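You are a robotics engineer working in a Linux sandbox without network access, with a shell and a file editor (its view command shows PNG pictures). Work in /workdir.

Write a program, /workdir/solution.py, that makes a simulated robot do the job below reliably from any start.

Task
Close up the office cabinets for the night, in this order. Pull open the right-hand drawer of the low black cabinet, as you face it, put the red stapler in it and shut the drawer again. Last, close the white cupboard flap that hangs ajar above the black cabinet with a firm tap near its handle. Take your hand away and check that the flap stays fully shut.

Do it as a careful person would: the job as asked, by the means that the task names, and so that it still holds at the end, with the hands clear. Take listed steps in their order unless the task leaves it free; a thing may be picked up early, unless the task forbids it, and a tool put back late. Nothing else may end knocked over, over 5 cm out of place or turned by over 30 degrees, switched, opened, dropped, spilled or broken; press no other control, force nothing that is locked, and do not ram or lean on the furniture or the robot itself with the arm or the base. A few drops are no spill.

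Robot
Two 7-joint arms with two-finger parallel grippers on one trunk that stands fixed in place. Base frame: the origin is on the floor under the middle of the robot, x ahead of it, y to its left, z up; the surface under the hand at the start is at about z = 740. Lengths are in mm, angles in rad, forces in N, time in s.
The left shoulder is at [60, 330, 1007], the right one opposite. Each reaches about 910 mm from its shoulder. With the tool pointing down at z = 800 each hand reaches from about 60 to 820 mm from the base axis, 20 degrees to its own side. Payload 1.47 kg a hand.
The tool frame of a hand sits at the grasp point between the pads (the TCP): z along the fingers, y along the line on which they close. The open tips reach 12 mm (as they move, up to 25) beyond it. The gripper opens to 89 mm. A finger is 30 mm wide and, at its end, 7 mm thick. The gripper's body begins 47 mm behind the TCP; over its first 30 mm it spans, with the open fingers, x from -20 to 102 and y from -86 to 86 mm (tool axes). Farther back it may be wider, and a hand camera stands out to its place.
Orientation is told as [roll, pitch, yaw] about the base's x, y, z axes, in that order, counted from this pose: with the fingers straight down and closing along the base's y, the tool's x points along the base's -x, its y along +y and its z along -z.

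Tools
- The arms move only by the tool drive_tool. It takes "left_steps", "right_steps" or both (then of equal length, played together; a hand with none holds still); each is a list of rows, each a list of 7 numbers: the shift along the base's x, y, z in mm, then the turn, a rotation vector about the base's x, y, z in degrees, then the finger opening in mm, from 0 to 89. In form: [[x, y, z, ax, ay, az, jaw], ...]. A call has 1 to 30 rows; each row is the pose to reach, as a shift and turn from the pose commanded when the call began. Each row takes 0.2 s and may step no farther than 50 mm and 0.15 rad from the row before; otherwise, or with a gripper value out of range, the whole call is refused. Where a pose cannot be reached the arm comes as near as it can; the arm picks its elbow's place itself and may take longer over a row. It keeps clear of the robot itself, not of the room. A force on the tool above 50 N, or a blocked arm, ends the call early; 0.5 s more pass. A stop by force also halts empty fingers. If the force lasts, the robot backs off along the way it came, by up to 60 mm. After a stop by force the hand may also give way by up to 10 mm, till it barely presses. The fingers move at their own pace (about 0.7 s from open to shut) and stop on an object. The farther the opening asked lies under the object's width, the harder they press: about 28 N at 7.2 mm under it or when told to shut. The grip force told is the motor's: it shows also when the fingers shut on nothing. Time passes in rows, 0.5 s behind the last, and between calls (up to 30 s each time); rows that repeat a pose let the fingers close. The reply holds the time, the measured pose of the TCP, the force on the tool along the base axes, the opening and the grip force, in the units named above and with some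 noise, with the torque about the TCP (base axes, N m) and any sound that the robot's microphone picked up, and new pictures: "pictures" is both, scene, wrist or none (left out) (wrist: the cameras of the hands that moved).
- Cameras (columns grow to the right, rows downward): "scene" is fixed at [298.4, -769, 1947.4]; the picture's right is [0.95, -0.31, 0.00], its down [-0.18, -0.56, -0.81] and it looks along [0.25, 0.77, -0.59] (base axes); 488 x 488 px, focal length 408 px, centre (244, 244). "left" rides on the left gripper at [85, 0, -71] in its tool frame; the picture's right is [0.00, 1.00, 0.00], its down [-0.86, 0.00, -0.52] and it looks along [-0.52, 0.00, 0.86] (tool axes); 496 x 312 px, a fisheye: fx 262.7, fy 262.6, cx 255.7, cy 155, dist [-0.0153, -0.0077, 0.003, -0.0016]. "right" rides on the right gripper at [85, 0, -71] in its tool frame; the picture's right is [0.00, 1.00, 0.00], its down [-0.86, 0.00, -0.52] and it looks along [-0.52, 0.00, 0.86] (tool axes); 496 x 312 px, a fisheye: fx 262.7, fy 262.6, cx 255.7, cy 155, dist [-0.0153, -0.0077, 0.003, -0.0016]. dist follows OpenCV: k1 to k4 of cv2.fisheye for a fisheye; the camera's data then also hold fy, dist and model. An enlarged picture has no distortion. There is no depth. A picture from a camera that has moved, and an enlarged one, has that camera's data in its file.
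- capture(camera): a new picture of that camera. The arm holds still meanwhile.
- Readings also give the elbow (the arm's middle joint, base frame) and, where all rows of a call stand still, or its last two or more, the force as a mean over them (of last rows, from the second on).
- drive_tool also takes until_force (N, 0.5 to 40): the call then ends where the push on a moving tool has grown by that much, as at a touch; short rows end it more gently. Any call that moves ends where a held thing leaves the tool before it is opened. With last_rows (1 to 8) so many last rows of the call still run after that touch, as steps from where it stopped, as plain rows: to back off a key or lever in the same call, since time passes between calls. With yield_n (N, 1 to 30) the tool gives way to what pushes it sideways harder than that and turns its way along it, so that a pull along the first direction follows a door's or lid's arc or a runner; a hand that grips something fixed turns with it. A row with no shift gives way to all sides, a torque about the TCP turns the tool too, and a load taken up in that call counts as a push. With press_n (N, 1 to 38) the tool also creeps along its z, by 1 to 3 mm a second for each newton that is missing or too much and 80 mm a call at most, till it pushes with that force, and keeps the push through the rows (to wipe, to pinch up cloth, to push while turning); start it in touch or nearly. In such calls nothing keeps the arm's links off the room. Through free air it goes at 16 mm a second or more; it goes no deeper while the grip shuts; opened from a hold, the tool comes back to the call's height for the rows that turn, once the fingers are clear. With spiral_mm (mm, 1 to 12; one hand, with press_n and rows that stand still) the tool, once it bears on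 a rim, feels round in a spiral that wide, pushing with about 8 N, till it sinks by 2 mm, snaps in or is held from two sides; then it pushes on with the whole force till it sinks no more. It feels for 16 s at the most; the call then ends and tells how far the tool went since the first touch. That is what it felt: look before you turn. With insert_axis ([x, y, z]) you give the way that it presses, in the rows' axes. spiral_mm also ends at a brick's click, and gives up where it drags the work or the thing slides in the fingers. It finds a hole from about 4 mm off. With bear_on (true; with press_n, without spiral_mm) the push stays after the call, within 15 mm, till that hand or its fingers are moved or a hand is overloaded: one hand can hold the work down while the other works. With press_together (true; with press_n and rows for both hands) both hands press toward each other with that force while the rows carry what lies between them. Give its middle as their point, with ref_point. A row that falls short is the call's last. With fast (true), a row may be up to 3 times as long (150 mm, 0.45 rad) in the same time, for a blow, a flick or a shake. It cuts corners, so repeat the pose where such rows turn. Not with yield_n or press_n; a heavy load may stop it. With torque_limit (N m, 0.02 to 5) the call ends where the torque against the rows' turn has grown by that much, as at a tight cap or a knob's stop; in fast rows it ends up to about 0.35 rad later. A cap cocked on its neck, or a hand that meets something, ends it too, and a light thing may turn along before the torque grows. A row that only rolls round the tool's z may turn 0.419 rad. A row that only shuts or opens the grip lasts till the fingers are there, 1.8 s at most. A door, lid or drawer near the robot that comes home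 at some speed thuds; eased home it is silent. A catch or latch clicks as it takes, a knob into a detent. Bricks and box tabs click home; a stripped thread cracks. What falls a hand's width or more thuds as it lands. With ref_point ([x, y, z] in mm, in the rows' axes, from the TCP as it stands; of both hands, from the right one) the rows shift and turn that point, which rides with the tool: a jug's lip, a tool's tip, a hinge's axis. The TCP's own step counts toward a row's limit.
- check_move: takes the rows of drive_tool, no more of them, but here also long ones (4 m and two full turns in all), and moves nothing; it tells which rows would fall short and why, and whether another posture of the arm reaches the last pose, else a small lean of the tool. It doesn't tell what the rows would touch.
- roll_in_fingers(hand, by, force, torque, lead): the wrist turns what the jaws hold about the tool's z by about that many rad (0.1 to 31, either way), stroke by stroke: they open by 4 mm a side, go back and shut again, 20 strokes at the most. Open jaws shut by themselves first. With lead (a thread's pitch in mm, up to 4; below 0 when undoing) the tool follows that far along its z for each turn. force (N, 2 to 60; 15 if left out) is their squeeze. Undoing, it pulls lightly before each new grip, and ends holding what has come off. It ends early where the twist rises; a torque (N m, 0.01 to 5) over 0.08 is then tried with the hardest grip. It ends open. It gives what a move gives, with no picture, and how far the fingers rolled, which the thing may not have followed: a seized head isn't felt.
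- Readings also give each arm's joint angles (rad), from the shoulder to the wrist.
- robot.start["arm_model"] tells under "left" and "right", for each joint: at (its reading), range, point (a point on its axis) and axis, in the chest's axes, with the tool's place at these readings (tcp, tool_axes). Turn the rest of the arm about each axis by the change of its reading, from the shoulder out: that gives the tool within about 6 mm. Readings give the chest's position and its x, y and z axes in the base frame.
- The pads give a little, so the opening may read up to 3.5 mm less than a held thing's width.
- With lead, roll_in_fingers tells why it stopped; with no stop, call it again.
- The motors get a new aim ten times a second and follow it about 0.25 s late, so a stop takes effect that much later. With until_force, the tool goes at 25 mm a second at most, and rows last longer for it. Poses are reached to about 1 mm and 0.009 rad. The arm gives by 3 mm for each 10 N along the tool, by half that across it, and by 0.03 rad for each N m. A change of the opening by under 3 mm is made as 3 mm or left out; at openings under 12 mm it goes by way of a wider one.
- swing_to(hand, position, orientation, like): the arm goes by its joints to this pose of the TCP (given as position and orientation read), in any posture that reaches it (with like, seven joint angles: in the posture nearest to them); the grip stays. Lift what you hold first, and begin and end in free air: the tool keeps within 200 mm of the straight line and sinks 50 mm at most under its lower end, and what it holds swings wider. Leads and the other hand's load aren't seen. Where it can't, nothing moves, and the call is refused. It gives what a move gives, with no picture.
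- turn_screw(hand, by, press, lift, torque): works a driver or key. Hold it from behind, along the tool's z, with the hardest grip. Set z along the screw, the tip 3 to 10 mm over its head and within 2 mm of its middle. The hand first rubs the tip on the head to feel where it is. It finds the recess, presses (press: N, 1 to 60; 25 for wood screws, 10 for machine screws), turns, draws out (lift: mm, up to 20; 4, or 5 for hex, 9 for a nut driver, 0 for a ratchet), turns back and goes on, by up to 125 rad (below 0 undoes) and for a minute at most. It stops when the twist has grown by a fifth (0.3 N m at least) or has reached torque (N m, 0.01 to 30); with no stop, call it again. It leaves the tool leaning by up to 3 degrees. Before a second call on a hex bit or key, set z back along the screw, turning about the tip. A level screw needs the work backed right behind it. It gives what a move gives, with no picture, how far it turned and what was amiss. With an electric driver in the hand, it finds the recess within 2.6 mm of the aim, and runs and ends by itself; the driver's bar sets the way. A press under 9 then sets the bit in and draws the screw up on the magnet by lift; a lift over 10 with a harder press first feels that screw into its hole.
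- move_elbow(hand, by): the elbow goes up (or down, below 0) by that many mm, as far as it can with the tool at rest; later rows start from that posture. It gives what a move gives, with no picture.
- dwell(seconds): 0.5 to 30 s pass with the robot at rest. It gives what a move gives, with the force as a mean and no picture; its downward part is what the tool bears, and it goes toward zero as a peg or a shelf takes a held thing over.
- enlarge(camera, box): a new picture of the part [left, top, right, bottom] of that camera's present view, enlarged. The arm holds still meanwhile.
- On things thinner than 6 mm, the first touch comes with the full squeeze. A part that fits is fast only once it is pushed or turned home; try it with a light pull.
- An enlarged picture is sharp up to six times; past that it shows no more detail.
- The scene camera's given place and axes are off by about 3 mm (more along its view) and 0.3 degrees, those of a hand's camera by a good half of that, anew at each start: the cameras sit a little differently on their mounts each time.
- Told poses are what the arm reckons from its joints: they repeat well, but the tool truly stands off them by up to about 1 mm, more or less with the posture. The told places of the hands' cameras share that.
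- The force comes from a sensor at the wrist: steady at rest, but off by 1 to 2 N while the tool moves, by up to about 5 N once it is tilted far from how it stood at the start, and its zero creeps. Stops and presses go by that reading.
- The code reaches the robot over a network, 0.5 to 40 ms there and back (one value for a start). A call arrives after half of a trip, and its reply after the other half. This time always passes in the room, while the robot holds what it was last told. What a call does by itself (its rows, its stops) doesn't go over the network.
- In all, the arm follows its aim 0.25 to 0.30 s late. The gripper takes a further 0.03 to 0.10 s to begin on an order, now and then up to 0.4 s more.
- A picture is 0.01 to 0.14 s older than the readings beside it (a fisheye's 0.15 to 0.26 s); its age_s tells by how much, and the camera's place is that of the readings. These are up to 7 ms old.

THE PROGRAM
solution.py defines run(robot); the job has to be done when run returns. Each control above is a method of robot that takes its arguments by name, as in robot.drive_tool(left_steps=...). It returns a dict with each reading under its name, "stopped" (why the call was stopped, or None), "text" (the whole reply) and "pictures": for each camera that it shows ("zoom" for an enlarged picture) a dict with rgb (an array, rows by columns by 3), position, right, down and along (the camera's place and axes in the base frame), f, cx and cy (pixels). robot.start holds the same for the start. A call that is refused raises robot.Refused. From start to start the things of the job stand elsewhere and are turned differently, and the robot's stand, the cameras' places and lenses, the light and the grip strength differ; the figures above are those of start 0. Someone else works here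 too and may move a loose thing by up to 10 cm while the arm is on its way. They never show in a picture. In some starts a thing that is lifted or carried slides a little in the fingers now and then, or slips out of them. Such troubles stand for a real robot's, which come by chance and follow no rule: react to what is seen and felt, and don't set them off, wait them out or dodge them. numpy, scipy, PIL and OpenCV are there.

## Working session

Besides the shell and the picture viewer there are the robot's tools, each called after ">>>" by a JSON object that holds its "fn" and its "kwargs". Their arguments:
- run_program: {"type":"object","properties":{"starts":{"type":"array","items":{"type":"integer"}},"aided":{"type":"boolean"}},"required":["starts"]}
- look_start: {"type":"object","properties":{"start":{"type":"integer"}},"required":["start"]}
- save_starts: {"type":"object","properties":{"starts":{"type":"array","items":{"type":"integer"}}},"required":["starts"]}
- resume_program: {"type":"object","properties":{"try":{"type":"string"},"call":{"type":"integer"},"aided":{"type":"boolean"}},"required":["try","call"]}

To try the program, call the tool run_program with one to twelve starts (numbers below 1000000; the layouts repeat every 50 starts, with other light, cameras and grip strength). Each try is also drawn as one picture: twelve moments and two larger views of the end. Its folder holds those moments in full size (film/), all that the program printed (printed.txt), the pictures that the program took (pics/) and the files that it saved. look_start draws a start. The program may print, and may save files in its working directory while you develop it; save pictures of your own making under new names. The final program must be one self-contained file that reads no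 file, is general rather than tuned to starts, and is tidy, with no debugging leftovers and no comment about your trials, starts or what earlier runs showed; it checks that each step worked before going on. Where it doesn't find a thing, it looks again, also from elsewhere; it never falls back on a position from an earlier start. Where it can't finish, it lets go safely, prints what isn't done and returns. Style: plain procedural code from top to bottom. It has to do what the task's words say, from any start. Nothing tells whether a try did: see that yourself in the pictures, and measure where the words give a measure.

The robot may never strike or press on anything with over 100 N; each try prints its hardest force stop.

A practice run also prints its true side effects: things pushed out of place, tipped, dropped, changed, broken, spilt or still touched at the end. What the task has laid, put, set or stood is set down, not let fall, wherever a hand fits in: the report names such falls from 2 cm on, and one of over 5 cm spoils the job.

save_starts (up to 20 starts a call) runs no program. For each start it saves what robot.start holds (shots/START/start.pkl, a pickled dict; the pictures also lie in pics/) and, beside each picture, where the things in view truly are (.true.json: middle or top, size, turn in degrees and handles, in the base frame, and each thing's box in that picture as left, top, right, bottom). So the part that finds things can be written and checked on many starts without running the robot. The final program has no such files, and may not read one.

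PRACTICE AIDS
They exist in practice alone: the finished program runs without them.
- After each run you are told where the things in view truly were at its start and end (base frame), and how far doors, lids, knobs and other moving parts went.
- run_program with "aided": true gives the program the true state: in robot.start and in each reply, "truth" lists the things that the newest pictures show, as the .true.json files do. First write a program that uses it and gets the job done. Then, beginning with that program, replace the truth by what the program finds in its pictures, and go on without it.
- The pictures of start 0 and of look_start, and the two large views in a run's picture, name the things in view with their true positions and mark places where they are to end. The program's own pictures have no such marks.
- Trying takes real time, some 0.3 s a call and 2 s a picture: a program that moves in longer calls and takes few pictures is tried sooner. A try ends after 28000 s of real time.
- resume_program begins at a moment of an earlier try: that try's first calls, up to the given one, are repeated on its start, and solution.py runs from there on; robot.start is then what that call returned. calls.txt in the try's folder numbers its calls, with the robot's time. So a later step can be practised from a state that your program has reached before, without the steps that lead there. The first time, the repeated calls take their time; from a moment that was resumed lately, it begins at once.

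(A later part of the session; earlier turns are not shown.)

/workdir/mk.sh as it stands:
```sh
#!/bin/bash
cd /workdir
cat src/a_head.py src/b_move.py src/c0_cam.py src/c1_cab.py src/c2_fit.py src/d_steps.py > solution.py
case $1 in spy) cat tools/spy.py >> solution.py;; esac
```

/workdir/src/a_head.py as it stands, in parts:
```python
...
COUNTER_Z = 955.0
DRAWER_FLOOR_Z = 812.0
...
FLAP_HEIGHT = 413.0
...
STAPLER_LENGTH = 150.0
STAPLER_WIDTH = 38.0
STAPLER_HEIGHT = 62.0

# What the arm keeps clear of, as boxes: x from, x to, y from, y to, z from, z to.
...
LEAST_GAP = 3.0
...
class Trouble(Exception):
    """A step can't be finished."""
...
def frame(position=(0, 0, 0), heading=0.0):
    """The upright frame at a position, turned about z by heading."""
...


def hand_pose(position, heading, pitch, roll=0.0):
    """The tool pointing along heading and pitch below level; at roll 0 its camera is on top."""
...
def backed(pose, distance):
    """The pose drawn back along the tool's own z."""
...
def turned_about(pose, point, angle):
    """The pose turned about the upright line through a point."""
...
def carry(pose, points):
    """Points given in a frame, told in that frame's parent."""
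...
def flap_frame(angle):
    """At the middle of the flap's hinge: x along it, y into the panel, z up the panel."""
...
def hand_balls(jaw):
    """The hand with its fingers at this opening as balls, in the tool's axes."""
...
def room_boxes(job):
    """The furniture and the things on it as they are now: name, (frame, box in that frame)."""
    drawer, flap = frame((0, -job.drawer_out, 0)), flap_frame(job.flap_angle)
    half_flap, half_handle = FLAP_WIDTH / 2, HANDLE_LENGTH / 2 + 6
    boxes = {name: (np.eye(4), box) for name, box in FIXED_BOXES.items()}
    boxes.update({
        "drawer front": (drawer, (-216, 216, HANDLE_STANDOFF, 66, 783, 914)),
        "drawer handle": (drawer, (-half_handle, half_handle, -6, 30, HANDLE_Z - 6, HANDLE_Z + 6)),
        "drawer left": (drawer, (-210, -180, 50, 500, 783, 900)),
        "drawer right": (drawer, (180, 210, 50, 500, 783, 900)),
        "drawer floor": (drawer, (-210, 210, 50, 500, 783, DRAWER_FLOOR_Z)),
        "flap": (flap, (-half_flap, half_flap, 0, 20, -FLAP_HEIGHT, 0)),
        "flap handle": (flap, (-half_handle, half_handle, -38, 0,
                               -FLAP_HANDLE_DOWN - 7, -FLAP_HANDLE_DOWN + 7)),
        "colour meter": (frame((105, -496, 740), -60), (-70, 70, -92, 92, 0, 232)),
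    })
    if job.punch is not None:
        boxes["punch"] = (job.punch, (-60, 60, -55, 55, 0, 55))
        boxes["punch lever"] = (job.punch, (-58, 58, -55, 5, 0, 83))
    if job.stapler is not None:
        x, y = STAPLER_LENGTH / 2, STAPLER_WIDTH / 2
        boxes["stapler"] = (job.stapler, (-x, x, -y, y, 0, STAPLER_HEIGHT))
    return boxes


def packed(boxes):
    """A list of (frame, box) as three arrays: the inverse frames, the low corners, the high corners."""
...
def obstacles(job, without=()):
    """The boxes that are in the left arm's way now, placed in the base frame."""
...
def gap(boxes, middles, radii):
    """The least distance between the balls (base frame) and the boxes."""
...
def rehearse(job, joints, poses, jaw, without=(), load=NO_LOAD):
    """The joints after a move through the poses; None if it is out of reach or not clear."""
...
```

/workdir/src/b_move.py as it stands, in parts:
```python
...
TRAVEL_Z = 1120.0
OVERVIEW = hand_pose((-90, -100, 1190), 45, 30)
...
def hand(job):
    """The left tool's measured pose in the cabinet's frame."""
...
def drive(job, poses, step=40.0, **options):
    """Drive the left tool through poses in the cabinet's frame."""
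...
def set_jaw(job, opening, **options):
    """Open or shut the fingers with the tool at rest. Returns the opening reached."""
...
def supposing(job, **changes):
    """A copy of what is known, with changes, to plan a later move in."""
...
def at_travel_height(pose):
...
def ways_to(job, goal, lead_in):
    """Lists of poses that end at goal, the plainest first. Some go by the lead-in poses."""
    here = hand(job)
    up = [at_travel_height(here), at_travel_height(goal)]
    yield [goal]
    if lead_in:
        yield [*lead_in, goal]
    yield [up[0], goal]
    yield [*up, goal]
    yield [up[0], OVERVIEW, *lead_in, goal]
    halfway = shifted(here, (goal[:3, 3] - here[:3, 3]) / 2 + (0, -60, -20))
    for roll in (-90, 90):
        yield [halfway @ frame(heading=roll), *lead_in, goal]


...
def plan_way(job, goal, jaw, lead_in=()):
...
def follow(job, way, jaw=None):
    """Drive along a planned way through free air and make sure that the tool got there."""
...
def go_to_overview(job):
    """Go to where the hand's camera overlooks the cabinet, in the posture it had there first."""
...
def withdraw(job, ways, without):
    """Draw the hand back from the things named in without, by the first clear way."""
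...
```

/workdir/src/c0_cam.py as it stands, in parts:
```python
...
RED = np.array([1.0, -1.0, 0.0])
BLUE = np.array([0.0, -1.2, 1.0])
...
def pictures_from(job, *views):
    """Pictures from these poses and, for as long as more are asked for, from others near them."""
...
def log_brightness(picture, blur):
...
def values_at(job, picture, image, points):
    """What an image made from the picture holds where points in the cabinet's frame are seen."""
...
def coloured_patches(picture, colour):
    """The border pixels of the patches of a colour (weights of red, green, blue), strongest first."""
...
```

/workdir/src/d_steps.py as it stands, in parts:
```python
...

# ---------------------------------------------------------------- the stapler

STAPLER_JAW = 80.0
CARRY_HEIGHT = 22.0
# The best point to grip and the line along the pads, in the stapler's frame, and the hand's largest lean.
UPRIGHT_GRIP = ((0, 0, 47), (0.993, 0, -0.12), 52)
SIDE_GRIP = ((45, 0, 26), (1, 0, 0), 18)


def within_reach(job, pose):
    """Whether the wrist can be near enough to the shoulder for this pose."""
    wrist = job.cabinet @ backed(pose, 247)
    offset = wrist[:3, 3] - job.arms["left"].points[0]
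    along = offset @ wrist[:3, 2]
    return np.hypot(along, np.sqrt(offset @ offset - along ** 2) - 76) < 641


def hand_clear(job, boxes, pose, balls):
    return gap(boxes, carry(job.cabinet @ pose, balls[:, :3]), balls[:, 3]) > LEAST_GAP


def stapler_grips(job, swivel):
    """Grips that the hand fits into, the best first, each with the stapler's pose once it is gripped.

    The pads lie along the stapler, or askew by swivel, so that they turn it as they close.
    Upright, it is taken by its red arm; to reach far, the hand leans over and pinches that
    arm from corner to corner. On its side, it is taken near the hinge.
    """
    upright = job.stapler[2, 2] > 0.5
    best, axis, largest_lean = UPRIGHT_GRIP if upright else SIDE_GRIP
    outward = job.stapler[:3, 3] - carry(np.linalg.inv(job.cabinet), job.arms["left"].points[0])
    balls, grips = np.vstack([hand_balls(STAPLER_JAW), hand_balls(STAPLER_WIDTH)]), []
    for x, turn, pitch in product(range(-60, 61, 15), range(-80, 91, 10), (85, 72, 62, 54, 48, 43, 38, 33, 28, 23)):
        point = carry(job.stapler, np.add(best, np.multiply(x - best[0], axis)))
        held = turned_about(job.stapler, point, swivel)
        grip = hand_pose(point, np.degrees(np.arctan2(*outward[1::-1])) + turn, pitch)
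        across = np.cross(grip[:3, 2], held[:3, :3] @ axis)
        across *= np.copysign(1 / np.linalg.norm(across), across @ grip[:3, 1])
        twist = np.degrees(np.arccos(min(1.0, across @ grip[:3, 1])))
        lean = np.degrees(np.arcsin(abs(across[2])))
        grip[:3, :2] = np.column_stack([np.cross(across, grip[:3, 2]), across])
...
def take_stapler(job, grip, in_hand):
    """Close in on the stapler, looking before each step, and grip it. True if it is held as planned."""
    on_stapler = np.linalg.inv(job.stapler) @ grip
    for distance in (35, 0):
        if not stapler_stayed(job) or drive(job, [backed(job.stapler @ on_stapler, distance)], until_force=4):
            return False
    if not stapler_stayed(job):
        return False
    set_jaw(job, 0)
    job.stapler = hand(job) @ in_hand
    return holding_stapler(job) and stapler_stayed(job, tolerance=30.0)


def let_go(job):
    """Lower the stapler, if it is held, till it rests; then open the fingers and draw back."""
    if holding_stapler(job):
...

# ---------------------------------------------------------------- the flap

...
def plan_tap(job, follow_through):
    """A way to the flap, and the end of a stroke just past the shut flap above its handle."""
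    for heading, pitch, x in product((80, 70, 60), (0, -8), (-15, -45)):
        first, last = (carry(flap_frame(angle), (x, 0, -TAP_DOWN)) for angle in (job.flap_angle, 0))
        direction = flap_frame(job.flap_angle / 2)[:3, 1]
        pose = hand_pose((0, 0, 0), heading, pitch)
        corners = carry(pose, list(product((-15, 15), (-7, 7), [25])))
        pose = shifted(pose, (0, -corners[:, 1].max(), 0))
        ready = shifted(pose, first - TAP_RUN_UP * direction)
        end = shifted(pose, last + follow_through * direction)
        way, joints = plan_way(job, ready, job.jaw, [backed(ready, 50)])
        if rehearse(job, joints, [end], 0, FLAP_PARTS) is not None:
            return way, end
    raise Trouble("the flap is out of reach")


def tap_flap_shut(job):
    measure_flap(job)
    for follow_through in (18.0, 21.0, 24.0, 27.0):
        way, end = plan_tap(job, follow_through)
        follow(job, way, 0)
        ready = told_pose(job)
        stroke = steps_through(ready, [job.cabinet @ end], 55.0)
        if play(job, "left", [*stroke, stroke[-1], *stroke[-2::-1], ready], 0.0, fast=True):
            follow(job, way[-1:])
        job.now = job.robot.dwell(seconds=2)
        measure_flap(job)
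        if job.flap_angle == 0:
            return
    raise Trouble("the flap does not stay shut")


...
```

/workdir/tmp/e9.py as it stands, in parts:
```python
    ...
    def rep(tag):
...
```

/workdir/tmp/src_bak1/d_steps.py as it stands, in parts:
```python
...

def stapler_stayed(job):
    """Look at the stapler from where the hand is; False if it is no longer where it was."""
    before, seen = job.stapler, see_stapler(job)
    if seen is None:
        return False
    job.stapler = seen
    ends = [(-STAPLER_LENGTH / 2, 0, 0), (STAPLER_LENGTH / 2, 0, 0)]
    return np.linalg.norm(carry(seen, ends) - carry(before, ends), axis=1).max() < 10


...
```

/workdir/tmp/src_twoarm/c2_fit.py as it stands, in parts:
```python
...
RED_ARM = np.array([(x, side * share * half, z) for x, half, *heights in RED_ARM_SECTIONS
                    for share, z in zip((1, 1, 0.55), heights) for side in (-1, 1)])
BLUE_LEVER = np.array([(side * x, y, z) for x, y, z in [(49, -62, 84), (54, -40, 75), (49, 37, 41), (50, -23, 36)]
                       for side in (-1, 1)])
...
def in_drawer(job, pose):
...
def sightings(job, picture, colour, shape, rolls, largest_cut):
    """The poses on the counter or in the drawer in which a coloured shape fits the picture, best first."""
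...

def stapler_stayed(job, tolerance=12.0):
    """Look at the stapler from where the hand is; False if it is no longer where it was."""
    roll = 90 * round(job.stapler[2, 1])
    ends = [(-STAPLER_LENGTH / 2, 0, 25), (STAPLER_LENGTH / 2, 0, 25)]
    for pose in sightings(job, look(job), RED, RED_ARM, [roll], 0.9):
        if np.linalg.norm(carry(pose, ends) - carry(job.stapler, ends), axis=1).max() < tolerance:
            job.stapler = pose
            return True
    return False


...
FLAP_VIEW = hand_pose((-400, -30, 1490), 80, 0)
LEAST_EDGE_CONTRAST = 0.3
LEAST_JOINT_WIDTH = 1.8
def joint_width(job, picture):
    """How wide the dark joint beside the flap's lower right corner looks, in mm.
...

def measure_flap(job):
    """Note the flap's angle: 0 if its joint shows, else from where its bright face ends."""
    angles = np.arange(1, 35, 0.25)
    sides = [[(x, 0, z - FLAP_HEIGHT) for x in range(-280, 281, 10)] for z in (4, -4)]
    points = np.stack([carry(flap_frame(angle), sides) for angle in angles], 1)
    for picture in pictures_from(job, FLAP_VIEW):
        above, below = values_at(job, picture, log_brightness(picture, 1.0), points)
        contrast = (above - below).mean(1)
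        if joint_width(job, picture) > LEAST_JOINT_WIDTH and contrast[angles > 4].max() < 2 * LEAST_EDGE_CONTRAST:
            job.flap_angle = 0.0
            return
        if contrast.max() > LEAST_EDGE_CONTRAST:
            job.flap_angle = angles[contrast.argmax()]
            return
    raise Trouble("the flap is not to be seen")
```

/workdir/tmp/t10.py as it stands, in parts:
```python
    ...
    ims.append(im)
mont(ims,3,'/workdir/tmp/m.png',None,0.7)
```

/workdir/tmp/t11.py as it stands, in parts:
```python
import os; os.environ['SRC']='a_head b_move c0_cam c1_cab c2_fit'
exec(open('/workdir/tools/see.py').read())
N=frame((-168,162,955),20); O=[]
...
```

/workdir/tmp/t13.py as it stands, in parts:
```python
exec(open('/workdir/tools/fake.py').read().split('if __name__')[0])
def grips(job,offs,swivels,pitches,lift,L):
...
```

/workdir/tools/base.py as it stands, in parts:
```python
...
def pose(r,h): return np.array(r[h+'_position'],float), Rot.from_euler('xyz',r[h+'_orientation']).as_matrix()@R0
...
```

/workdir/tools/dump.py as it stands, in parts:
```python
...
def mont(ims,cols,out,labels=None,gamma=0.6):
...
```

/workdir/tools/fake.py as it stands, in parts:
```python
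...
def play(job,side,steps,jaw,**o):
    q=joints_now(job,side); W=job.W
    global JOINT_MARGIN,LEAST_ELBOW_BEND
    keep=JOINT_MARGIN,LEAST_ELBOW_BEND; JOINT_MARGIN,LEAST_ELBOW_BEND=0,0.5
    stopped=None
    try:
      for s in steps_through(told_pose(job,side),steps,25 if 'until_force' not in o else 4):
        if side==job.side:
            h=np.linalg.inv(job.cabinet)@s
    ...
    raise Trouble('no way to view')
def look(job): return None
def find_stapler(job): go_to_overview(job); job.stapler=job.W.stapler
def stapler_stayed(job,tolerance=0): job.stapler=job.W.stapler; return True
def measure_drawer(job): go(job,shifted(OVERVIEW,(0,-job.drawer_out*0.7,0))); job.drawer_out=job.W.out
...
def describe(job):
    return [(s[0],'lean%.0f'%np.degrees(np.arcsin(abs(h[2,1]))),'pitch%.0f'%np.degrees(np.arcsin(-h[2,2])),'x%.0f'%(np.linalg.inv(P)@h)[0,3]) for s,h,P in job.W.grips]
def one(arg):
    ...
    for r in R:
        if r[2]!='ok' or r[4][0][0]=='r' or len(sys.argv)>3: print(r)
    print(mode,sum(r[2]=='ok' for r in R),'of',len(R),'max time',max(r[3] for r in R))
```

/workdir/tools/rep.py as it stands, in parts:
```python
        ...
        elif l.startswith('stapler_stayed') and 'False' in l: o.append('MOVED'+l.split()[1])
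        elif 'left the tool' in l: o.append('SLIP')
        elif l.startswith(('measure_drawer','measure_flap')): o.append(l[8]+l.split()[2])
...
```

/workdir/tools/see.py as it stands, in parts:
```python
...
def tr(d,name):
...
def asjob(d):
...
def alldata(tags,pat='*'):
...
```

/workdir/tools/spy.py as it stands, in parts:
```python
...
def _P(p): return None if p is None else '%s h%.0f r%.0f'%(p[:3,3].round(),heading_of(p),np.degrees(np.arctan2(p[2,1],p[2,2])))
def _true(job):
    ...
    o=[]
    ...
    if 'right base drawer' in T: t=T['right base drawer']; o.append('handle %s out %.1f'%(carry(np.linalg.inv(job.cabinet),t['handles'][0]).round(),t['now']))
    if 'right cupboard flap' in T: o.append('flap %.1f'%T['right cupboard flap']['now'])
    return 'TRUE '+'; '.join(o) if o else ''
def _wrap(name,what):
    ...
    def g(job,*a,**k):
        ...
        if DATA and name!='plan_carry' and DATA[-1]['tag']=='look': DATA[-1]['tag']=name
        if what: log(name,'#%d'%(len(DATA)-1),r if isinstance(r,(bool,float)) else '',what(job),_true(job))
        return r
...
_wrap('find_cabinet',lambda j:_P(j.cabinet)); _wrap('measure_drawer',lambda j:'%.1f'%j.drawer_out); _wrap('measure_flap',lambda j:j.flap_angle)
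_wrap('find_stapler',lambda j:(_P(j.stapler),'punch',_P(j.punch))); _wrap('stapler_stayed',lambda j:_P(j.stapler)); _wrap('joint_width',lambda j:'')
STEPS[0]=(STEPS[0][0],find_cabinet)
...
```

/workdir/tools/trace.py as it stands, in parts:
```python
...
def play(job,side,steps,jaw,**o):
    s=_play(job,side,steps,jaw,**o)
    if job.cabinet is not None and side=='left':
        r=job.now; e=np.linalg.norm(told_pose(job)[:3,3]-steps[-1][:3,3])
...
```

```bash
cd /workdir && cp -r src tmp/src_bak2 && python3 - <<'E'
s=open('src/d_steps.py').read()
a=s.index('# ---------------------------------------------------------------- the stapler'); b=s.index('# ---------------------------------------------------------------- the flap')
new='''# ---------------------------------------------------------------- the stapler

STAPLER_JAW = 80.0
CARRY_HEIGHT = 12.0
# Kinds of grip, in the stapler's frame: the best point for the TCP, the line along the pads and
# the offsets on it, how much higher the hand may stay, how far it may lean, and by how much the
# pads may stand askew, so that they turn the stapler as they close.
FIRM_GRIP = SimpleNamespace(point=(0, 0, 30), axis=(1, 0, 0), offsets=(-15, 0, 15),
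                            rise=10, lean=6, swivels=[0])
LIGHT_GRIP = SimpleNamespace(point=(0, 0, 47), axis=(0.993, 0, -0.12), offsets=range(-60, 61, 15),
                             rise=8, lean=52, swivels=[0, 13, -13, 25, -25])
SIDE_GRIP = SimpleNamespace(point=(45, 0, 26), axis=(1, 0, 0), offsets=range(-105, 16, 15),
                            rise=22, lean=18, swivels=[0, 13, -13, 25, -25])
PITCHES = (85, 72, 62, 54, 48, 43, 38, 33, 28, 23)
PALM_EDGE = np.array([(-20, y, -47, 0) for y in range(-40, 41, 20)])


def within_reach(job, pose):
    """Whether the wrist can be near enough to the shoulder for this pose."""
    wrist = job.cabinet @ backed(pose, 247)
    offset = wrist[:3, 3] - job.arms["left"].points[0]
    along = offset @ wrist[:3, 2]
    return np.hypot(along, np.sqrt(offset @ offset - along ** 2) - 76) < 641


def hand_clear(job, boxes, pose, balls):
    return gap(boxes, carry(job.cabinet @ pose, balls[:, :3]), balls[:, 3]) > LEAST_GAP


def outward_heading(job, point):
    x, y, _ = point - carry(np.linalg.inv(job.cabinet), job.arms["left"].points[0])
    return np.degrees(np.arctan2(y, x))


def stapler_grips(job, kind, swivel=0):
    """Grips of a kind that the hand fits into, the best first, each with the stapler's pose in it."""
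    outward, grips = outward_heading(job, job.stapler[:3, 3]), []
    for offset, turn, pitch in product(kind.offsets, range(-80, 91, 10), PITCHES):
        point = carry(job.stapler, kind.point + np.multiply(offset, kind.axis))
        held = turned_about(job.stapler, point, swivel)
        grip = hand_pose(point, outward + turn, pitch)
        across = np.cross(grip[:3, 2], held[:3, :3] @ kind.axis)
        across *= np.copysign(1 / np.linalg.norm(across), across @ grip[:3, 1])
        twist = np.degrees(np.arccos(min(1.0, across @ grip[:3, 1])))
        lean = np.degrees(np.arcsin(abs(across[2])))
        grip[:3, :2] = np.column_stack([np.cross(across, grip[:3, 2]), across])
        grip = backed(grip, min(10.0, lean / 3))
        if lean < kind.lean and within_reach(job, shifted(grip, (0, 0, 2 * CARRY_HEIGHT))):
            cost = (lean + lean ** 2 / 100 + abs(offset) + 10 * max(0, abs(kind.point[0] + offset) - 45)
                    + max(0, 72 - pitch) / 2 + twist / 6 + abs(turn) / 10)
            grips.append((cost, grip, held))
    boxes, balls = obstacles(job, ("stapler",)), np.vstack([hand_balls(STAPLER_JAW), hand_balls(STAPLER_WIDTH)])
    for _, lowest, held in sorted(grips, key=lambda entry: entry[0]):
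        body = packed([(job.cabinet @ held, STAPLER_BOX)])
        for grip in (shifted(lowest, (0, 0, rise)) for rise in range(0, kind.rise + 1, 2)):
            if hand_clear(job, body, grip, PALM_EDGE) and hand_clear(job, boxes, grip, balls):
                yield grip, held
                break


def drawer_places(job, held):
    """Poses for the stapler in the open part of the drawer, the plainest first."""
    middle = (85 - job.drawer_out) / 2
    spots = product((0, -40, 40, -80), (0, -20, 20, -40), range(-90, 91, 15))
    return [frame((x, middle + y, DRAWER_FLOOR_Z), turn) @ shifted(held, (*-held[:2, 3], -COUNTER_Z))
            for x, y, turn in sorted(spots, key=lambda spot: np.abs(spot) @ (1, 2, 1))]


def handy_places(job):
    """Poses on the counter, near its edge and in line with the arm, in which the stapler can be gripped firmly."""
    spots = np.array([(-20, 80, COUNTER_Z), (20, 70, COUNTER_Z), (-70, 60, COUNTER_Z)])
    places = (frame(spot, outward_heading(job, spot) + askew) for askew in (0, 15, -15, 30, -30) for spot in spots)
    return [place @ frame(heading=end) for place in places
            if any(stapler_grips(supposing(job, stapler=place), FIRM_GRIP)) for end in (0, 180)]


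def off_the_stapler(grip, distance=80.0):
    """The way back from a grip on the stapler, to where the fingers are clear of it."""
    return [backed(grip, distance / 2), shifted(backed(grip, distance), (0, 0, distance / 3.5))]


def plan_carry(job, joints, grip, held, places):
    """The poses that take the stapler, once it is lifted, to just above one of the places; or None."""
    in_hand = np.linalg.inv(grip) @ held
    middles = list(product(np.linspace(-58, 58, 6), [0], (24, 42)))
    load = np.c_[carry(in_hand, middles), np.full(len(middles), 24)]
    boxes = obstacles(job, ("stapler", "drawer floor", "counter"))
    lifted = shifted(grip, (0, 0, CARRY_HEIGHT))
    joints = rehearse(job, joints, [lifted], STAPLER_WIDTH, ("stapler",))
    for place in places if joints is not None else ():
        down = place @ np.linalg.inv(in_hand)
        if not (within_reach(job, down) and hand_clear(job, boxes, down, load + (0, 0, 0, 20))
                and hand_clear(job, boxes, down, hand_balls(STAPLER_JAW) + (0, 0, 0, 6))):
            continue
        height = lifted[2, 3] - down[2, 3]
        way = [shifted(down, (0, 0, height)), shifted(down, (0, 0, min(height, 40)))]
        there = rehearse(job, joints, way, STAPLER_WIDTH, ("stapler",), load)
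        back = [*off_the_stapler(down), at_travel_height(off_the_stapler(down)[-1]), OVERVIEW]
        if rehearse(job, there, [down, *back], STAPLER_JAW, ("stapler",)) is not None:
            return way
    return None


def choices(job, may_shift):
    """Grips, each with places to carry the stapler to, in the order in which they are wanted.

    Over the drawer it should be held firmly: deep between the pads, on its arm and its base. Where
    the hand can only lean over and pinch its arm, it is first shifted to a handier place on the
    counter. On its side, it is taken near the hinge.
    """
    if job.stapler[2, 2] < 0.5:
        kinds = [(SIDE_GRIP, False)]
    else:
        kinds = [(FIRM_GRIP, False), *[(LIGHT_GRIP, True)] * may_shift, (LIGHT_GRIP, False)]
    for kind, shift in kinds:
        places = handy_places(job) if shift else None
        for swivel in kind.swivels:
            for grip, held in islice(stapler_grips(job, kind, swivel), 40):
                yield grip, held, places if shift else drawer_places(job, held)


def plan_stapler(job, may_shift):
    """A way to the stapler, a grip, the stapler's pose in the hand, and a way to carry it."""
    for grip, held, places in choices(job, may_shift):
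        near, ready = off_the_stapler(grip)
        way, joints = plan_way(job, ready, STAPLER_JAW)
        joints = rehearse(job, joints, [near, grip], STAPLER_JAW, ("stapler",))
        onward = plan_carry(job, joints, grip, held, places)
        if onward:
            return way, grip, np.linalg.inv(grip) @ held, onward
    raise Trouble("the stapler is out of reach")


def close_in(job, grip):
    """Bring the open fingers around the stapler, looking before each step. False if it isn't as expected."""
    on_stapler = np.linalg.inv(job.stapler) @ grip
    for distance in (45, 0):
        if not stapler_stayed(job) or drive(job, [backed(job.stapler @ on_stapler, distance)], until_force=4):
            return False
    return stapler_stayed(job)


def lift_stapler(job):
    """Grip the stapler and lift it a little. True if it came along and did not slide in the fingers."""
    width = set_jaw(job, 0)
    if not 30 < width < 68:
        return False
    before = red_extent(look(job))
    if drive(job, [shifted(hand(job), (0, 0, CARRY_HEIGHT))]):
        return False
    slide = np.abs(red_extent(look(job)) - before).max()
    return slide < 8 and abs(job.now["left_grip_width"] - width) < 2


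def let_go(job):
    """Lower the stapler, if it is held, till it rests; then open the fingers and draw back."""
    if job.jaw == 0 and job.now["left_grip_width"] > 15:
        drive(job, [shifted(hand(job), (0, 0, DRAWER_FLOOR_Z + 15 - hand(job)[2, 3]))], 10.0, until_force=4)
    set_jaw(job, STAPLER_JAW)
    withdraw(job, [off_the_stapler(hand(job), distance) for distance in (80, 60, 40)], ("stapler",))


def move_stapler(job, may_shift):
    """One go at taking the stapler and setting it down. Ends with a look at where it is."""
    way, grip, in_hand, onward = plan_stapler(job, may_shift)
    follow(job, way, STAPLER_JAW)
    if close_in(job, grip):
        if lift_stapler(job):
            drive(job, onward, 25.0)
        job.stapler = hand(job) @ in_hand
        let_go(job)
    else:
        withdraw(job, [way[-1:]], ("stapler",))
        if stapler_seen(job, look(job)):
            return
    find_stapler(job)


def put_stapler_away(job):
    find_stapler(job)
    for attempt in range(12):
        move_stapler(job, may_shift=attempt < 7)
        if in_drawer(job, job.stapler):
            job.stapler = None
            return
    raise Trouble("the stapler could not be set down in the drawer")


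'''
open('src/d_steps.py','w').write(s[:a]+new+s[b:])

s=open('src/a_head.py').read()
s=s.replace('''        x, y = STAPLER_LENGTH / 2, STAPLER_WIDTH / 2
        boxes["stapler"] = (job.stapler, (-x, x, -y, y, 0, STAPLER_HEIGHT))
''','''        boxes["stapler"] = (job.stapler, STAPLER_BOX)
''').replace('''STAPLER_HEIGHT = 62.0
''','''STAPLER_BOX = (-STAPLER_LENGTH / 2, STAPLER_LENGTH / 2, -STAPLER_WIDTH / 2, STAPLER_WIDTH / 2, 0, 61)
''')
open('src/a_head.py','w').write(s)

s=open('src/b_move.py').read()
s=s.replace('''    yield [*up, goal]
''','''    yield [*up, goal]
    yield [shifted(goal, (0, 0, min(here[2, 3], TRAVEL_Z) - goal[2, 3])), goal]
''')
open('src/b_move.py','w').write(s)

s=open('src/c2_fit.py').read()
a=s.index('def find_stapler'); b=s.index('def stapler_stayed')
s=s[:a]+'''def stapler_seen(job, picture):
    """Note where the stapler is, and the hole punch beside it, if the picture shows them whole."""
    job.punch = next(iter(sightings(job, picture, BLUE, BLUE_LEVER, [0], 0.3)), job.punch)
    poses = sightings(job, picture, RED, RED_ARM, (0, 90, -90), 0.3)
    job.stapler = next(iter(poses), job.stapler)
    return bool(poses)


def find_stapler(job):
    """Look for the stapler on the counter and in the drawer."""
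    go_to_overview(job)
    pictures = pictures_from(job, OVERVIEW, shifted(OVERVIEW, (0, -140, -40)))
    if not any(stapler_seen(job, picture) for picture in pictures):
        raise Trouble("the stapler is not to be seen")


'''+s[b:]
s=s.replace('def stapler_stayed(job, tolerance=12.0):','def stapler_stayed(job):').replace('.max() < tolerance:','.max() < 12:')
s=s.replace('''    return False


# ---------------------------------------------------------------- seeing how''','''    return False


def red_extent(picture):
    """The left, top, right and bottom of the strongest red patch in a picture."""
    pixels = next(coloured_patches(picture, RED), np.zeros((1, 2)))
    return np.r_[pixels.min(0), pixels.max(0)]


# ---------------------------------------------------------------- seeing how''')
open('src/c2_fit.py','w').write(s)

s=open('tools/fake.py').read()
s=s.replace("def look(job): return None","def look(job): return None\ndef red_extent(p): return np.zeros(4)\ndef stapler_seen(job,p): job.stapler=job.W.stapler; return True")
s=s.replace("side==job.side","side=='left'")
s=s.replace("""[(s[0],'lean%.0f'%np.degrees(np.arcsin(abs(h[2,1]))),'pitch%.0f'%np.degrees(np.arcsin(-h[2,2])),'x%.0f'%(np.linalg.inv(P)@h)[0,3]) for""","""['l%.0f p%.0f x%.0f h%.0f s%.0f'%(np.degrees(np.arcsin(abs(h[2,1]))),np.degrees(np.arcsin(-h[2,2])),(np.linalg.inv(P)@h)[0,3],h[2,3]-955,np.degrees(np.arcsin(abs(h[:3,1]@P[:3,0])))) for""")
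s=s.replace("or r[4][0][0]=='r' ","or len(r[4])>2 or (mode!='fallen' and int(r[4][-1].split()[3][1:])>43) ")
s=s.replace("'max time',max(r[3] for r in R))","'max time',max(r[3] for r in R),'grips',np.bincount([len(r[4]) for r in R]))")
open('tools/fake.py','w').write(s)
E
nproc; OMP_NUM_THREADS=1 timeout 550 python3 tools/fake.py known 30 v
```

```text
2
(0, (82, 68, 178), 'ok', 0, ['l3 p54 x16 h39 s0'])
(1, (3, 106, 20), 'ok', 1, ['l3 p54 x-1 h39 s0'])
(2, (10, 177, -2), 'ok', 1, ['l18 p54 x-3 h52 s2', 'l0 p72 x-0 h30 s0'])
(3, (55, 126, -147), 'ok', 2, ['l3 p38 x1 h52 s0', 'l0 p54 x0 h38 s0'])
(4, (2, 64, 4), 'ok', 1, ['l1 p72 x-0 h30 s0'])
(5, (1, 133, -11), 'ok', 2, ['l4 p72 x-0 h31 s0'])
(6, (7, 170, 59), 'ok', 0, ['l2 p54 x-0 h38 s0'])
(7, (49, 88, 113), 'ok', 2, ['l42 p48 x-0 h54 s5', 'l3 p72 x0 h35 s0'])
(8, (62, 86, -131), 'ok', 0, ['l3 p54 x1 h39 s0'])
(9, (34, 181, 178), 'ok', 2, ['l18 p48 x4 h51 s2', 'l0 p72 x0 h30 s0'])
(10, (48, 126, 136), 'ok', 2, ['l27 p43 x6 h53 s3', 'l0 p62 x0 h32 s0'])
(11, (51, 120, 52), 'ok', 1, ['l1 p54 x-0 h38 s0'])
(12, (60, 114, 111), 'ok', 2, ['l36 p54 x0 h55 s4', 'l3 p72 x0 h31 s0'])
(13, (0, 212, -2), 'ok', 5, ['l25 p62 x13 h53 s3', 'l0 p72 x-0 h32 s0'])
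(14, (35, 112, -24), 'ok', 2, ['l11 p48 x-2 h50 s1', 'l0 p62 x-0 h32 s0'])
(15, (54, 158, -170), 'ok', 2, ['l1 p43 x0 h47 s0', 'l0 p62 x0 h32 s0'])
(16, (47, 69, -173), 'ok', 0, ['l4 p62 x1 h33 s0'])
(17, (13, 75, -15), 'ok', 1, ['l0 p72 x-0 h30 s0'])
(18, (2, 183, 25), 'ok', 2, ['l13 p54 x-3 h57 s2', 'l0 p72 x-0 h30 s0'])
(19, (47, 132, -63), 'ok', 2, ['l36 p54 x-1 h55 s4', 'l2 p72 x-0 h41 s0'])
(20, (38, 103, -128), 'ok', 1, ['l1 p62 x0 h32 s0'])
(21, (-1, 116, -26), 'ok', 2, ['l23 p54 x-4 h55 s3', 'l5 p62 x-1 h34 s0'])
(22, (32, 139, 44), 'ok', 2, ['l5 p38 x-1 h52 s1', 'l0 p54 x-0 h38 s0'])
(23, (41, 133, 41), 'ok', 0, ['l2 p54 x-0 h39 s0'])
(24, (41, 67, -150), 'ok', 1, ['l0 p85 x0 h30 s0'])
(25, (66, 144, -126), 'ok', 2, ['l10 p33 x18 h55 s1', 'l0 p54 x0 h38 s0'])
(26, (50, 106, -86), 'ok', 1, ['l0 p72 x0 h30 s0'])
(27, (54, 112, -11), 'ok', 0, ['l5 p54 x-16 h39 s0'])
(28, (54, 173, 90), 'ok', 2, ['l28 p48 x-5 h54 s3', 'l0 p62 x-0 h32 s0'])
(29, (44, 147, 12), 'ok', 1, ['l1 p72 x-0 h30 s0'])
known 30 of 30 max time 5 grips [ 0 15 15]
```

```bash
cd /workdir && OMP_NUM_THREADS=1 timeout 570 python3 tools/fake.py moved 120
```

```text
('7B', (86, 140, 110), 'the stapler is out of reach', 3, [])
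('7B', (79, 145, 107), 'the stapler is out of reach', 3, [])
('21B', (63, 174, -41), 'the stapler is out of reach', 3, [])
moved 117 of 120 max time 10 grips [ 3 53 64]
```

```bash
cd /workdir && OMP_NUM_THREADS=1 timeout 570 python3 tools/fake.py fallen 60; for s in 50 51 53 54 56 58 61 62; do echo == $s; grep -A12 "^measure_flap" runs/019_start$s/trace.txt | grep -E "fast|measure_flap|joint_w" | awk '!s[$0]++' | sed -E 's/TRUE.*(flap [0-9.-]+)/\1/; s/T \[.*\] \{/{/' | cut -c1-220; done
```

```text
('7B', (64, 107, 101, 90), 'the stapler is out of reach', 1, [])
('7B', (32, 92, 121, -90), 'the stapler is out of reach', 1, [])
fallen 58 of 60 max time 1 grips [ 2 58]
== 50
measure_flap #9  19.5 flap 20.0
   play l t109 n7 [-220.   91. 1493.] miss 21 F [ 0.6 -0.3  0.3] {'fast': True} stopped in row 2 (left hand): the force on the tool passed its limit at 50 N (the readings are from  ['stops so far: 1, the hardest at 50 N'
joint_width #10 0.0564871715547372  flap 19.3
measure_flap #10  18.75 flap 19.3
   play l t122 n7 [-219.   73. 1493.] miss 2 F [ 0.1 -0.4  0.5] {'fast': True}  ['heard: thud', 'stops so far: 1, the hardest at 50 N']
joint_width #11 2.5314822611448307  flap 0.0
measure_flap #11  0.0 flap 0.0
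== 51
measure_flap #9  18.5 flap 20.0
   play l t111 n7 [-219.   74. 1493.] miss 2 F [-0.4 -0.3 -3.8] {'fast': True}  ['heard: thud']
joint_width #10 0.8781263293752993  flap 0.3
joint_width #11 1.1264049164351928  flap 0.3
measure_flap #11  28.0 flap 0.3
   play l t122 n9 [-219.  202. 1470.] miss 179 F [-0.6 -0.6 -3.6] {'fast': True} stopped in row 6 (left hand): the force on the tool passed its limit at 50 N (the readings are from  ['stops so far: 1, the hardest at 50 N
joint_width #12 2.617644807978912  flap 0.0
measure_flap #12  0.0 flap 0.0
== 53
measure_flap #10  19.0 flap 20.0
   play l t125 n7 [-219.   73. 1494.] miss 1 F [-0.3  0.4 -0.2] {'fast': True}  
joint_width #11 0.2859949984128403  flap 0.6
measure_flap #11  1.0 flap 0.6
   play l t133 n3 [-220.  166. 1473.] miss 1 F [ 0.1 -0.1  0.3] {'fast': True}  
joint_width #12 2.1940343090849064  flap 0.0
measure_flap #12  0.0 flap 0.0
== 54
measure_flap #9  18.5 flap 20.0
   play l t108 n7 [-219.   76. 1493.] miss 1 F [ 0.4 -0.1  0.2] {'fast': True}  ['heard: thud']
joint_width #10 0.9865476632342574  flap 0.3
joint_width #11 1.5935002806737375  flap 0.3
measure_flap #11  27.5 flap 0.3
   play l t120 n9 [-218.  200. 1472.] miss 174 F [-1.2 -3.5 -0.1] {'fast': True} stopped in row 6 (left hand): the force on the tool passed its limit at 50 N (the readings are from  ['stops so far: 1, the hardest at 50 N
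joint_width #12 2.979033735456815  flap 0.0
measure_flap #12  0.0 flap 0.0
== 56
measure_flap #14  19.75 flap 20.0
   play l t133 n7 [-220.   94. 1492.] miss 25 F [-0.4 -0.4  0.6] {'fast': True} stopped in row 2 (left hand): the force on the tool passed its limit at 50 N (the readings are from  ['stops so far: 1, the hardest at 50 N'
joint_width #15 0.03211532001967604  flap 19.1
measure_flap #15  19.0 flap 19.1
   play l t144 n7 [-219.   73. 1494.] miss 2 F [-0.6 -0.7  0.4] {'fast': True}  ['heard: thud', 'stops so far: 1, the hardest at 50 N']
joint_width #16 3.0917690224544736  flap 0.0
measure_flap #16  0.0 flap 0.0
== 58
measure_flap #9  20.25 flap 20.0
   play l t108 n7 [-214.  196. 1477.] miss 131 F [-3.2 -4.7 -1.8] {'fast': True} stopped in row 5 (left hand): the force on the tool passed its limit at 50 N (the readings are from  ['heard: thud', 'stops so far: 1, the 
joint_width #10 2.6424110445223943  flap 0.0
measure_flap #10  0.0 flap 0.0
== 61
measure_flap #9  19.5 flap 20.0
   play l t106 n7 [-220.   71. 1495.] miss 1 F [-0.1 -0.5  0.5] {'fast': True}  ['heard: thud']
joint_width #10 1.0391777166295546  flap 0.3
measure_flap #10  1.0 flap 0.3
   play l t115 n3 [-218.  199. 1471.] miss 34 F [-0.4 -4.  -1.7] {'fast': True} stopped in row 3 (left hand): the force on the tool passed its limit at 50 N (the readings are from  ['stops so far: 1, the hardest at 50 N'
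joint_width #11 2.7190346590135017  flap 0.0
measure_flap #11  0.0 flap 0.0
== 62
measure_flap #9  18.5 flap 20.0
   play l t110 n7 [-218.   74. 1493.] miss 2 F [ 1.8 -0.5  0. ] {'fast': True}  
joint_width #10 0.3441232463302856  flap 1.0
measure_flap #10  1.0 flap 1.0
   play l t121 n3 [-220.  166. 1473.] miss 1 F [ 1.8 -0.4  0. ] {'fast': True}  ['heard: thud']
joint_width #11 2.4532028973118085  flap -0.0
measure_flap #11  0.0 flap -0.0
```

```bash
cd /workdir && cat > tmp/t.py <<'E'
import os; os.environ['SRC']='a_head b_move c0_cam c1_cab c2_fit d_steps'
exec(open('/workdir/tools/see.py').read())
angles = np.arange(0, 35, 0.25)
sides = [[(x, 0, z - FLAP_HEIGHT) for x in range(-280, 281, 10)] for z in (4, -4)]
points = np.stack([carry(flap_frame(angle), sides) for angle in angles], 1)
import matplotlib; matplotlib.use('Agg'); import matplotlib.pyplot as P
f,ax=P.subplots(2,1,figsize=(10,7)); ims=[];lab=[]
for d in alldata(('joint_width',),'01[89]*'):
    job=asjob(d); pic=d['pic']; t=tr(d,'right cupboard flap')['now']
    a,b=values_at(job,pic,log_brightness(pic,1.0),points); c=(a-b).mean(1)
    ax[int(t<5)].plot(angles,c)
    if t<5: print(d['id'],t,'jw %.1f'%joint_width(job,pic),'c<4 %.2f at %.1f'%(c[angles<=4].max(),angles[c[angles<=4].argmax()]),'c>4 %.2f at %.1f'%(c[angles>4].max(),angles[angles>4][c[angles>4].argmax()]))
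    if d['id'] in('019s51:9','019s51:10','019s51:11','019s51:12'): ims.append(pic['rgb']); lab.append(d['id']+' %.1f'%t)
f.savefig('tmp/p.png',dpi=80); mont(ims,2,'tmp/m.png',lab,1)
E
python3 tmp/t.py
```

```text
Traceback (most recent call last):
  File "/workdir/tmp/t.py", line 6, in <module>
    import matplotlib; matplotlib.use('Agg'); import matplotlib.pyplot as P
    ^^^^^^^^^^^^^^^^^
ModuleNotFoundError: No module named 'matplotlib'
```

View /workdir/tmp/m.png

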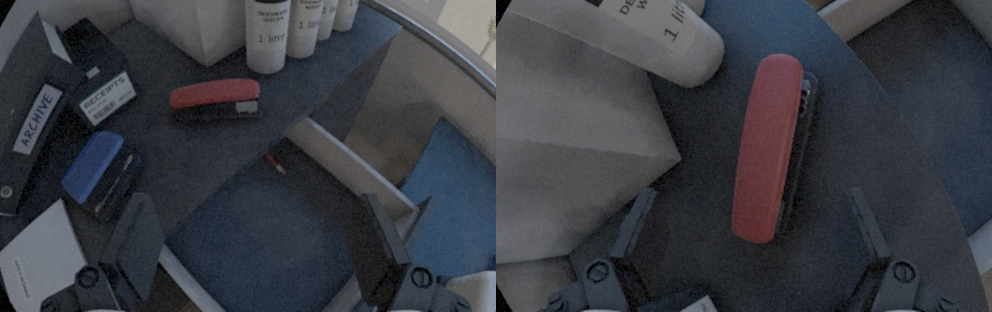

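```bash
cd /workdir && sed -i '/matplotlib/d; s/^f,ax=.*; ims/ims/; /ax\[int/d; s/f.savefig([^)]*); //; s/    if t<5: print/    print/' tmp/t.py && python3 tmp/t.py
```

```text
018s55:9 20.0 jw 0.1 c<4 0.05 at 0.0 c>4 0.75 at 20.0
018s55:10 -0.0 jw 2.6 c<4 0.35 at 0.8 c>4 0.23 at 27.8
018s59:9 20.0 jw 0.1 c<4 0.08 at 4.0 c>4 0.73 at 19.0
018s59:10 0.0 jw 2.6 c<4 0.31 at 0.2 c>4 0.24 at 28.0
019s50:9 20.0 jw 0.1 c<4 0.04 at 0.8 c>4 0.80 at 19.5
019s50:10 19.3 jw 0.1 c<4 0.04 at 0.5 c>4 0.83 at 18.8
019s50:11 0.0 jw 2.5 c<4 0.32 at 0.5 c>4 0.23 at 28.2
019s51:9 20.0 jw 0.0 c<4 0.11 at 3.8 c>4 0.78 at 18.5
019s51:10 0.3 jw 0.9 c<4 0.35 at 0.0 c>4 0.25 at 28.5
019s51:11 0.3 jw 1.1 c<4 0.38 at 0.2 c>4 0.35 at 28.0
019s51:12 0.0 jw 2.6 c<4 0.31 at 0.2 c>4 0.24 at 28.8
019s52:14 20.0 jw 0.1 c<4 0.04 at 0.2 c>4 0.71 at 20.2
019s52:15 0.0 jw 2.7 c<4 0.32 at 1.0 c>4 0.22 at 28.5
019s53:10 20.0 jw 0.0 c<4 0.04 at 0.0 c>4 0.78 at 19.0
019s53:11 0.6 jw 0.3 c<4 0.37 at 0.8 c>4 0.22 at 29.0
019s53:12 0.0 jw 2.2 c<4 0.29 at 0.8 c>4 0.23 at 29.0
019s54:9 20.0 jw 0.0 c<4 0.13 at 4.0 c>4 0.87 at 18.5
019s54:10 0.3 jw 1.0 c<4 0.36 at 0.0 c>4 0.24 at 28.5
019s54:11 0.3 jw 1.6 c<4 0.37 at 0.2 c>4 0.32 at 27.5
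019s54:12 0.0 jw 3.0 c<4 0.36 at 0.2 c>4 0.24 at 27.8
019s56:14 20.0 jw 0.1 c<4 0.04 at 0.0 c>4 0.79 at 19.8
019s56:15 19.1 jw 0.0 c<4 0.04 at 0.0 c>4 0.82 at 19.0
019s56:16 0.0 jw 3.1 c<4 0.31 at 0.8 c>4 0.26 at 28.5
019s57:9 20.0 jw 0.0 c<4 0.03 at 0.0 c>4 0.75 at 19.5
019s57:10 0.1 jw 2.6 c<4 0.32 at 0.8 c>4 0.23 at 29.8
019s58:9 20.0 jw 0.1 c<4 0.05 at 0.0 c>4 0.76 at 20.2
019s58:10 0.0 jw 2.6 c<4 0.31 at 0.8 c>4 0.25 at 28.8
019s61:9 20.0 jw 0.0 c<4 0.03 at 1.0 c>4 0.85 at 19.5
019s61:10 0.3 jw 1.0 c<4 0.37 at 0.8 c>4 0.26 at 29.0
019s61:11 0.0 jw 2.7 c<4 0.32 at 0.8 c>4 0.24 at 28.2
019s62:9 20.0 jw 0.0 c<4 0.09 at 4.0 c>4 0.78 at 18.5
019s62:10 1.0 jw 0.3 c<4 0.41 at 0.5 c>4 0.25 at 28.5
019s62:11 -0.0 jw 2.5 c<4 0.30 at 0.2 c>4 0.21 at 28.0
019s63:12 20.0 jw 0.0 c<4 0.05 at 0.0 c>4 0.78 at 19.8
019s63:13 0.0 jw 2.7 c<4 0.35 at 1.0 c>4 0.23 at 28.0
```

View /workdir/tmp/m.png

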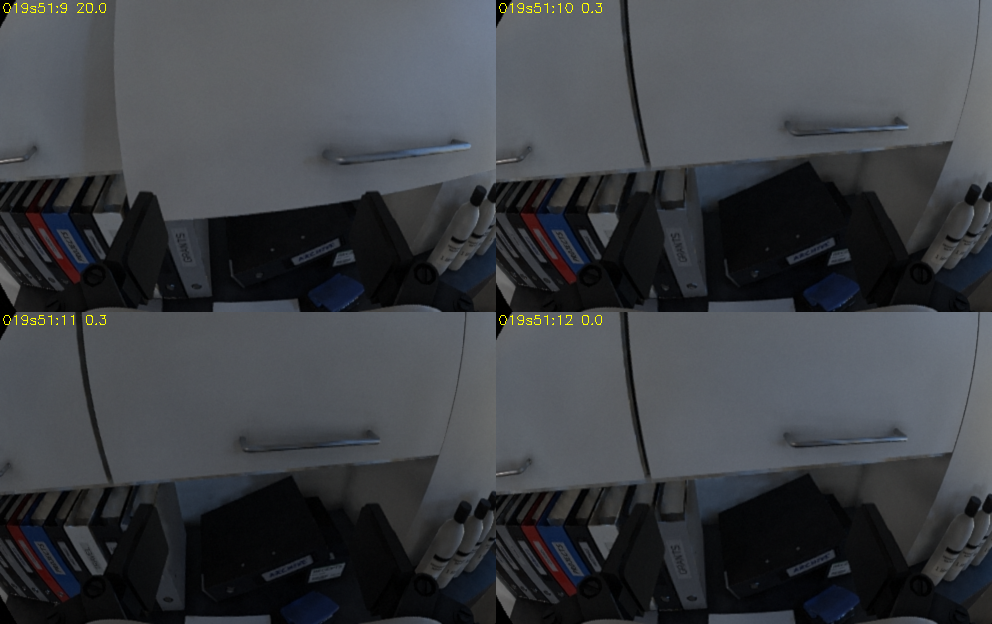

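```bash
cd /workdir && python3 - <<'E'
s=open('src/c2_fit.py').read()
a=s.index('def measure_flap')
s=s[:a]+'''def measure_flap(job):
    """Note the flap's angle from where its bright face ends. It is 0 only if the joint shows, too."""
    angles = np.arange(0, 35, 0.25)
    sides = [[(x, 0, z - FLAP_HEIGHT) for x in range(-280, 281, 10)] for z in (4, -4)]
    points = np.stack([carry(flap_frame(angle), sides) for angle in angles], 1)
    for picture in pictures_from(job, FLAP_VIEW):
        above, below = values_at(job, picture, log_brightness(picture, 1.0), points)
        # Edges lower down in the picture may belong to things on the counter, and count for less.
        contrast = (above - below).mean(1) - 0.005 * angles
        angle = angles[contrast.argmax()]
        if contrast.max() > LEAST_EDGE_CONTRAST:
            shut = angle < 3 and joint_width(job, picture) > LEAST_JOINT_WIDTH
            job.flap_angle = 0.0 if shut else max(angle, 0.5)
            return
    raise Trouble("the flap is not to be seen")
'''
s=s.replace('LEAST_EDGE_CONTRAST = 0.3','LEAST_EDGE_CONTRAST = 0.2')
open('src/c2_fit.py','w').write(s)
s=open('src/d_steps.py').read()
s=s.replace('''    """A way to the flap, and the end of a stroke just past the shut flap above its handle."""''','''    """A way to the flap, and a stroke above its handle: where it meets the flap and where it ends."""''')
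s=s.replace('''            return way, end
''','''            return way, [shifted(pose, first + 8 * direction), end]
''')
s=s.replace('''(18.0, 21.0, 24.0, 27.0):
        way, end = plan_tap''','''(20.0, 20.0, 23.0, 26.0):
        way, poses = plan_tap''').replace('[job.cabinet @ end], 55.0)','[job.cabinet @ pose for pose in poses], 55.0)')
open('src/d_steps.py','w').write(s)
s=open('tools/spy.py').read()
s=s.replace("_wrap('joint_width',lambda j:'')","_wrap('joint_width',lambda j:''); _wrap('stapler_seen',lambda j:_P(j.stapler)); _wrap('lift_stapler',lambda j:(red_extent(DATA[-2]['pic']),red_extent(DATA[-1]['pic']),j.now['left_grip_width'],j.now['left_gripper_force'],'lean%.0f pitch%.0f h%.0f'%(np.degrees(np.arcsin(abs(hand(j)[2,1]))),np.degrees(np.arcsin(-hand(j)[2,2])),hand(j)[2,3]-967)))")
s=s.replace("r if isinstance(r,(bool,float))","r if isinstance(r,(bool,float,np.bool_))")
open('tools/spy.py','w').write(s)
s=open('tools/rep.py').read()
s=s.replace("        elif 'left the tool'","        elif l.startswith('lift_stapler'): o.append('[%s %s]'%('lift' if 'True' in l else 'SLID',re.search(r'lean\\d+ pitch\\d+ h-?\\d+',l)[0].replace('lean','l').replace('pitch','p')))\n        elif 'left the tool'")
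open('tools/rep.py','w').write(s)
E
./mk.sh spy
```

```text
(no output)
```

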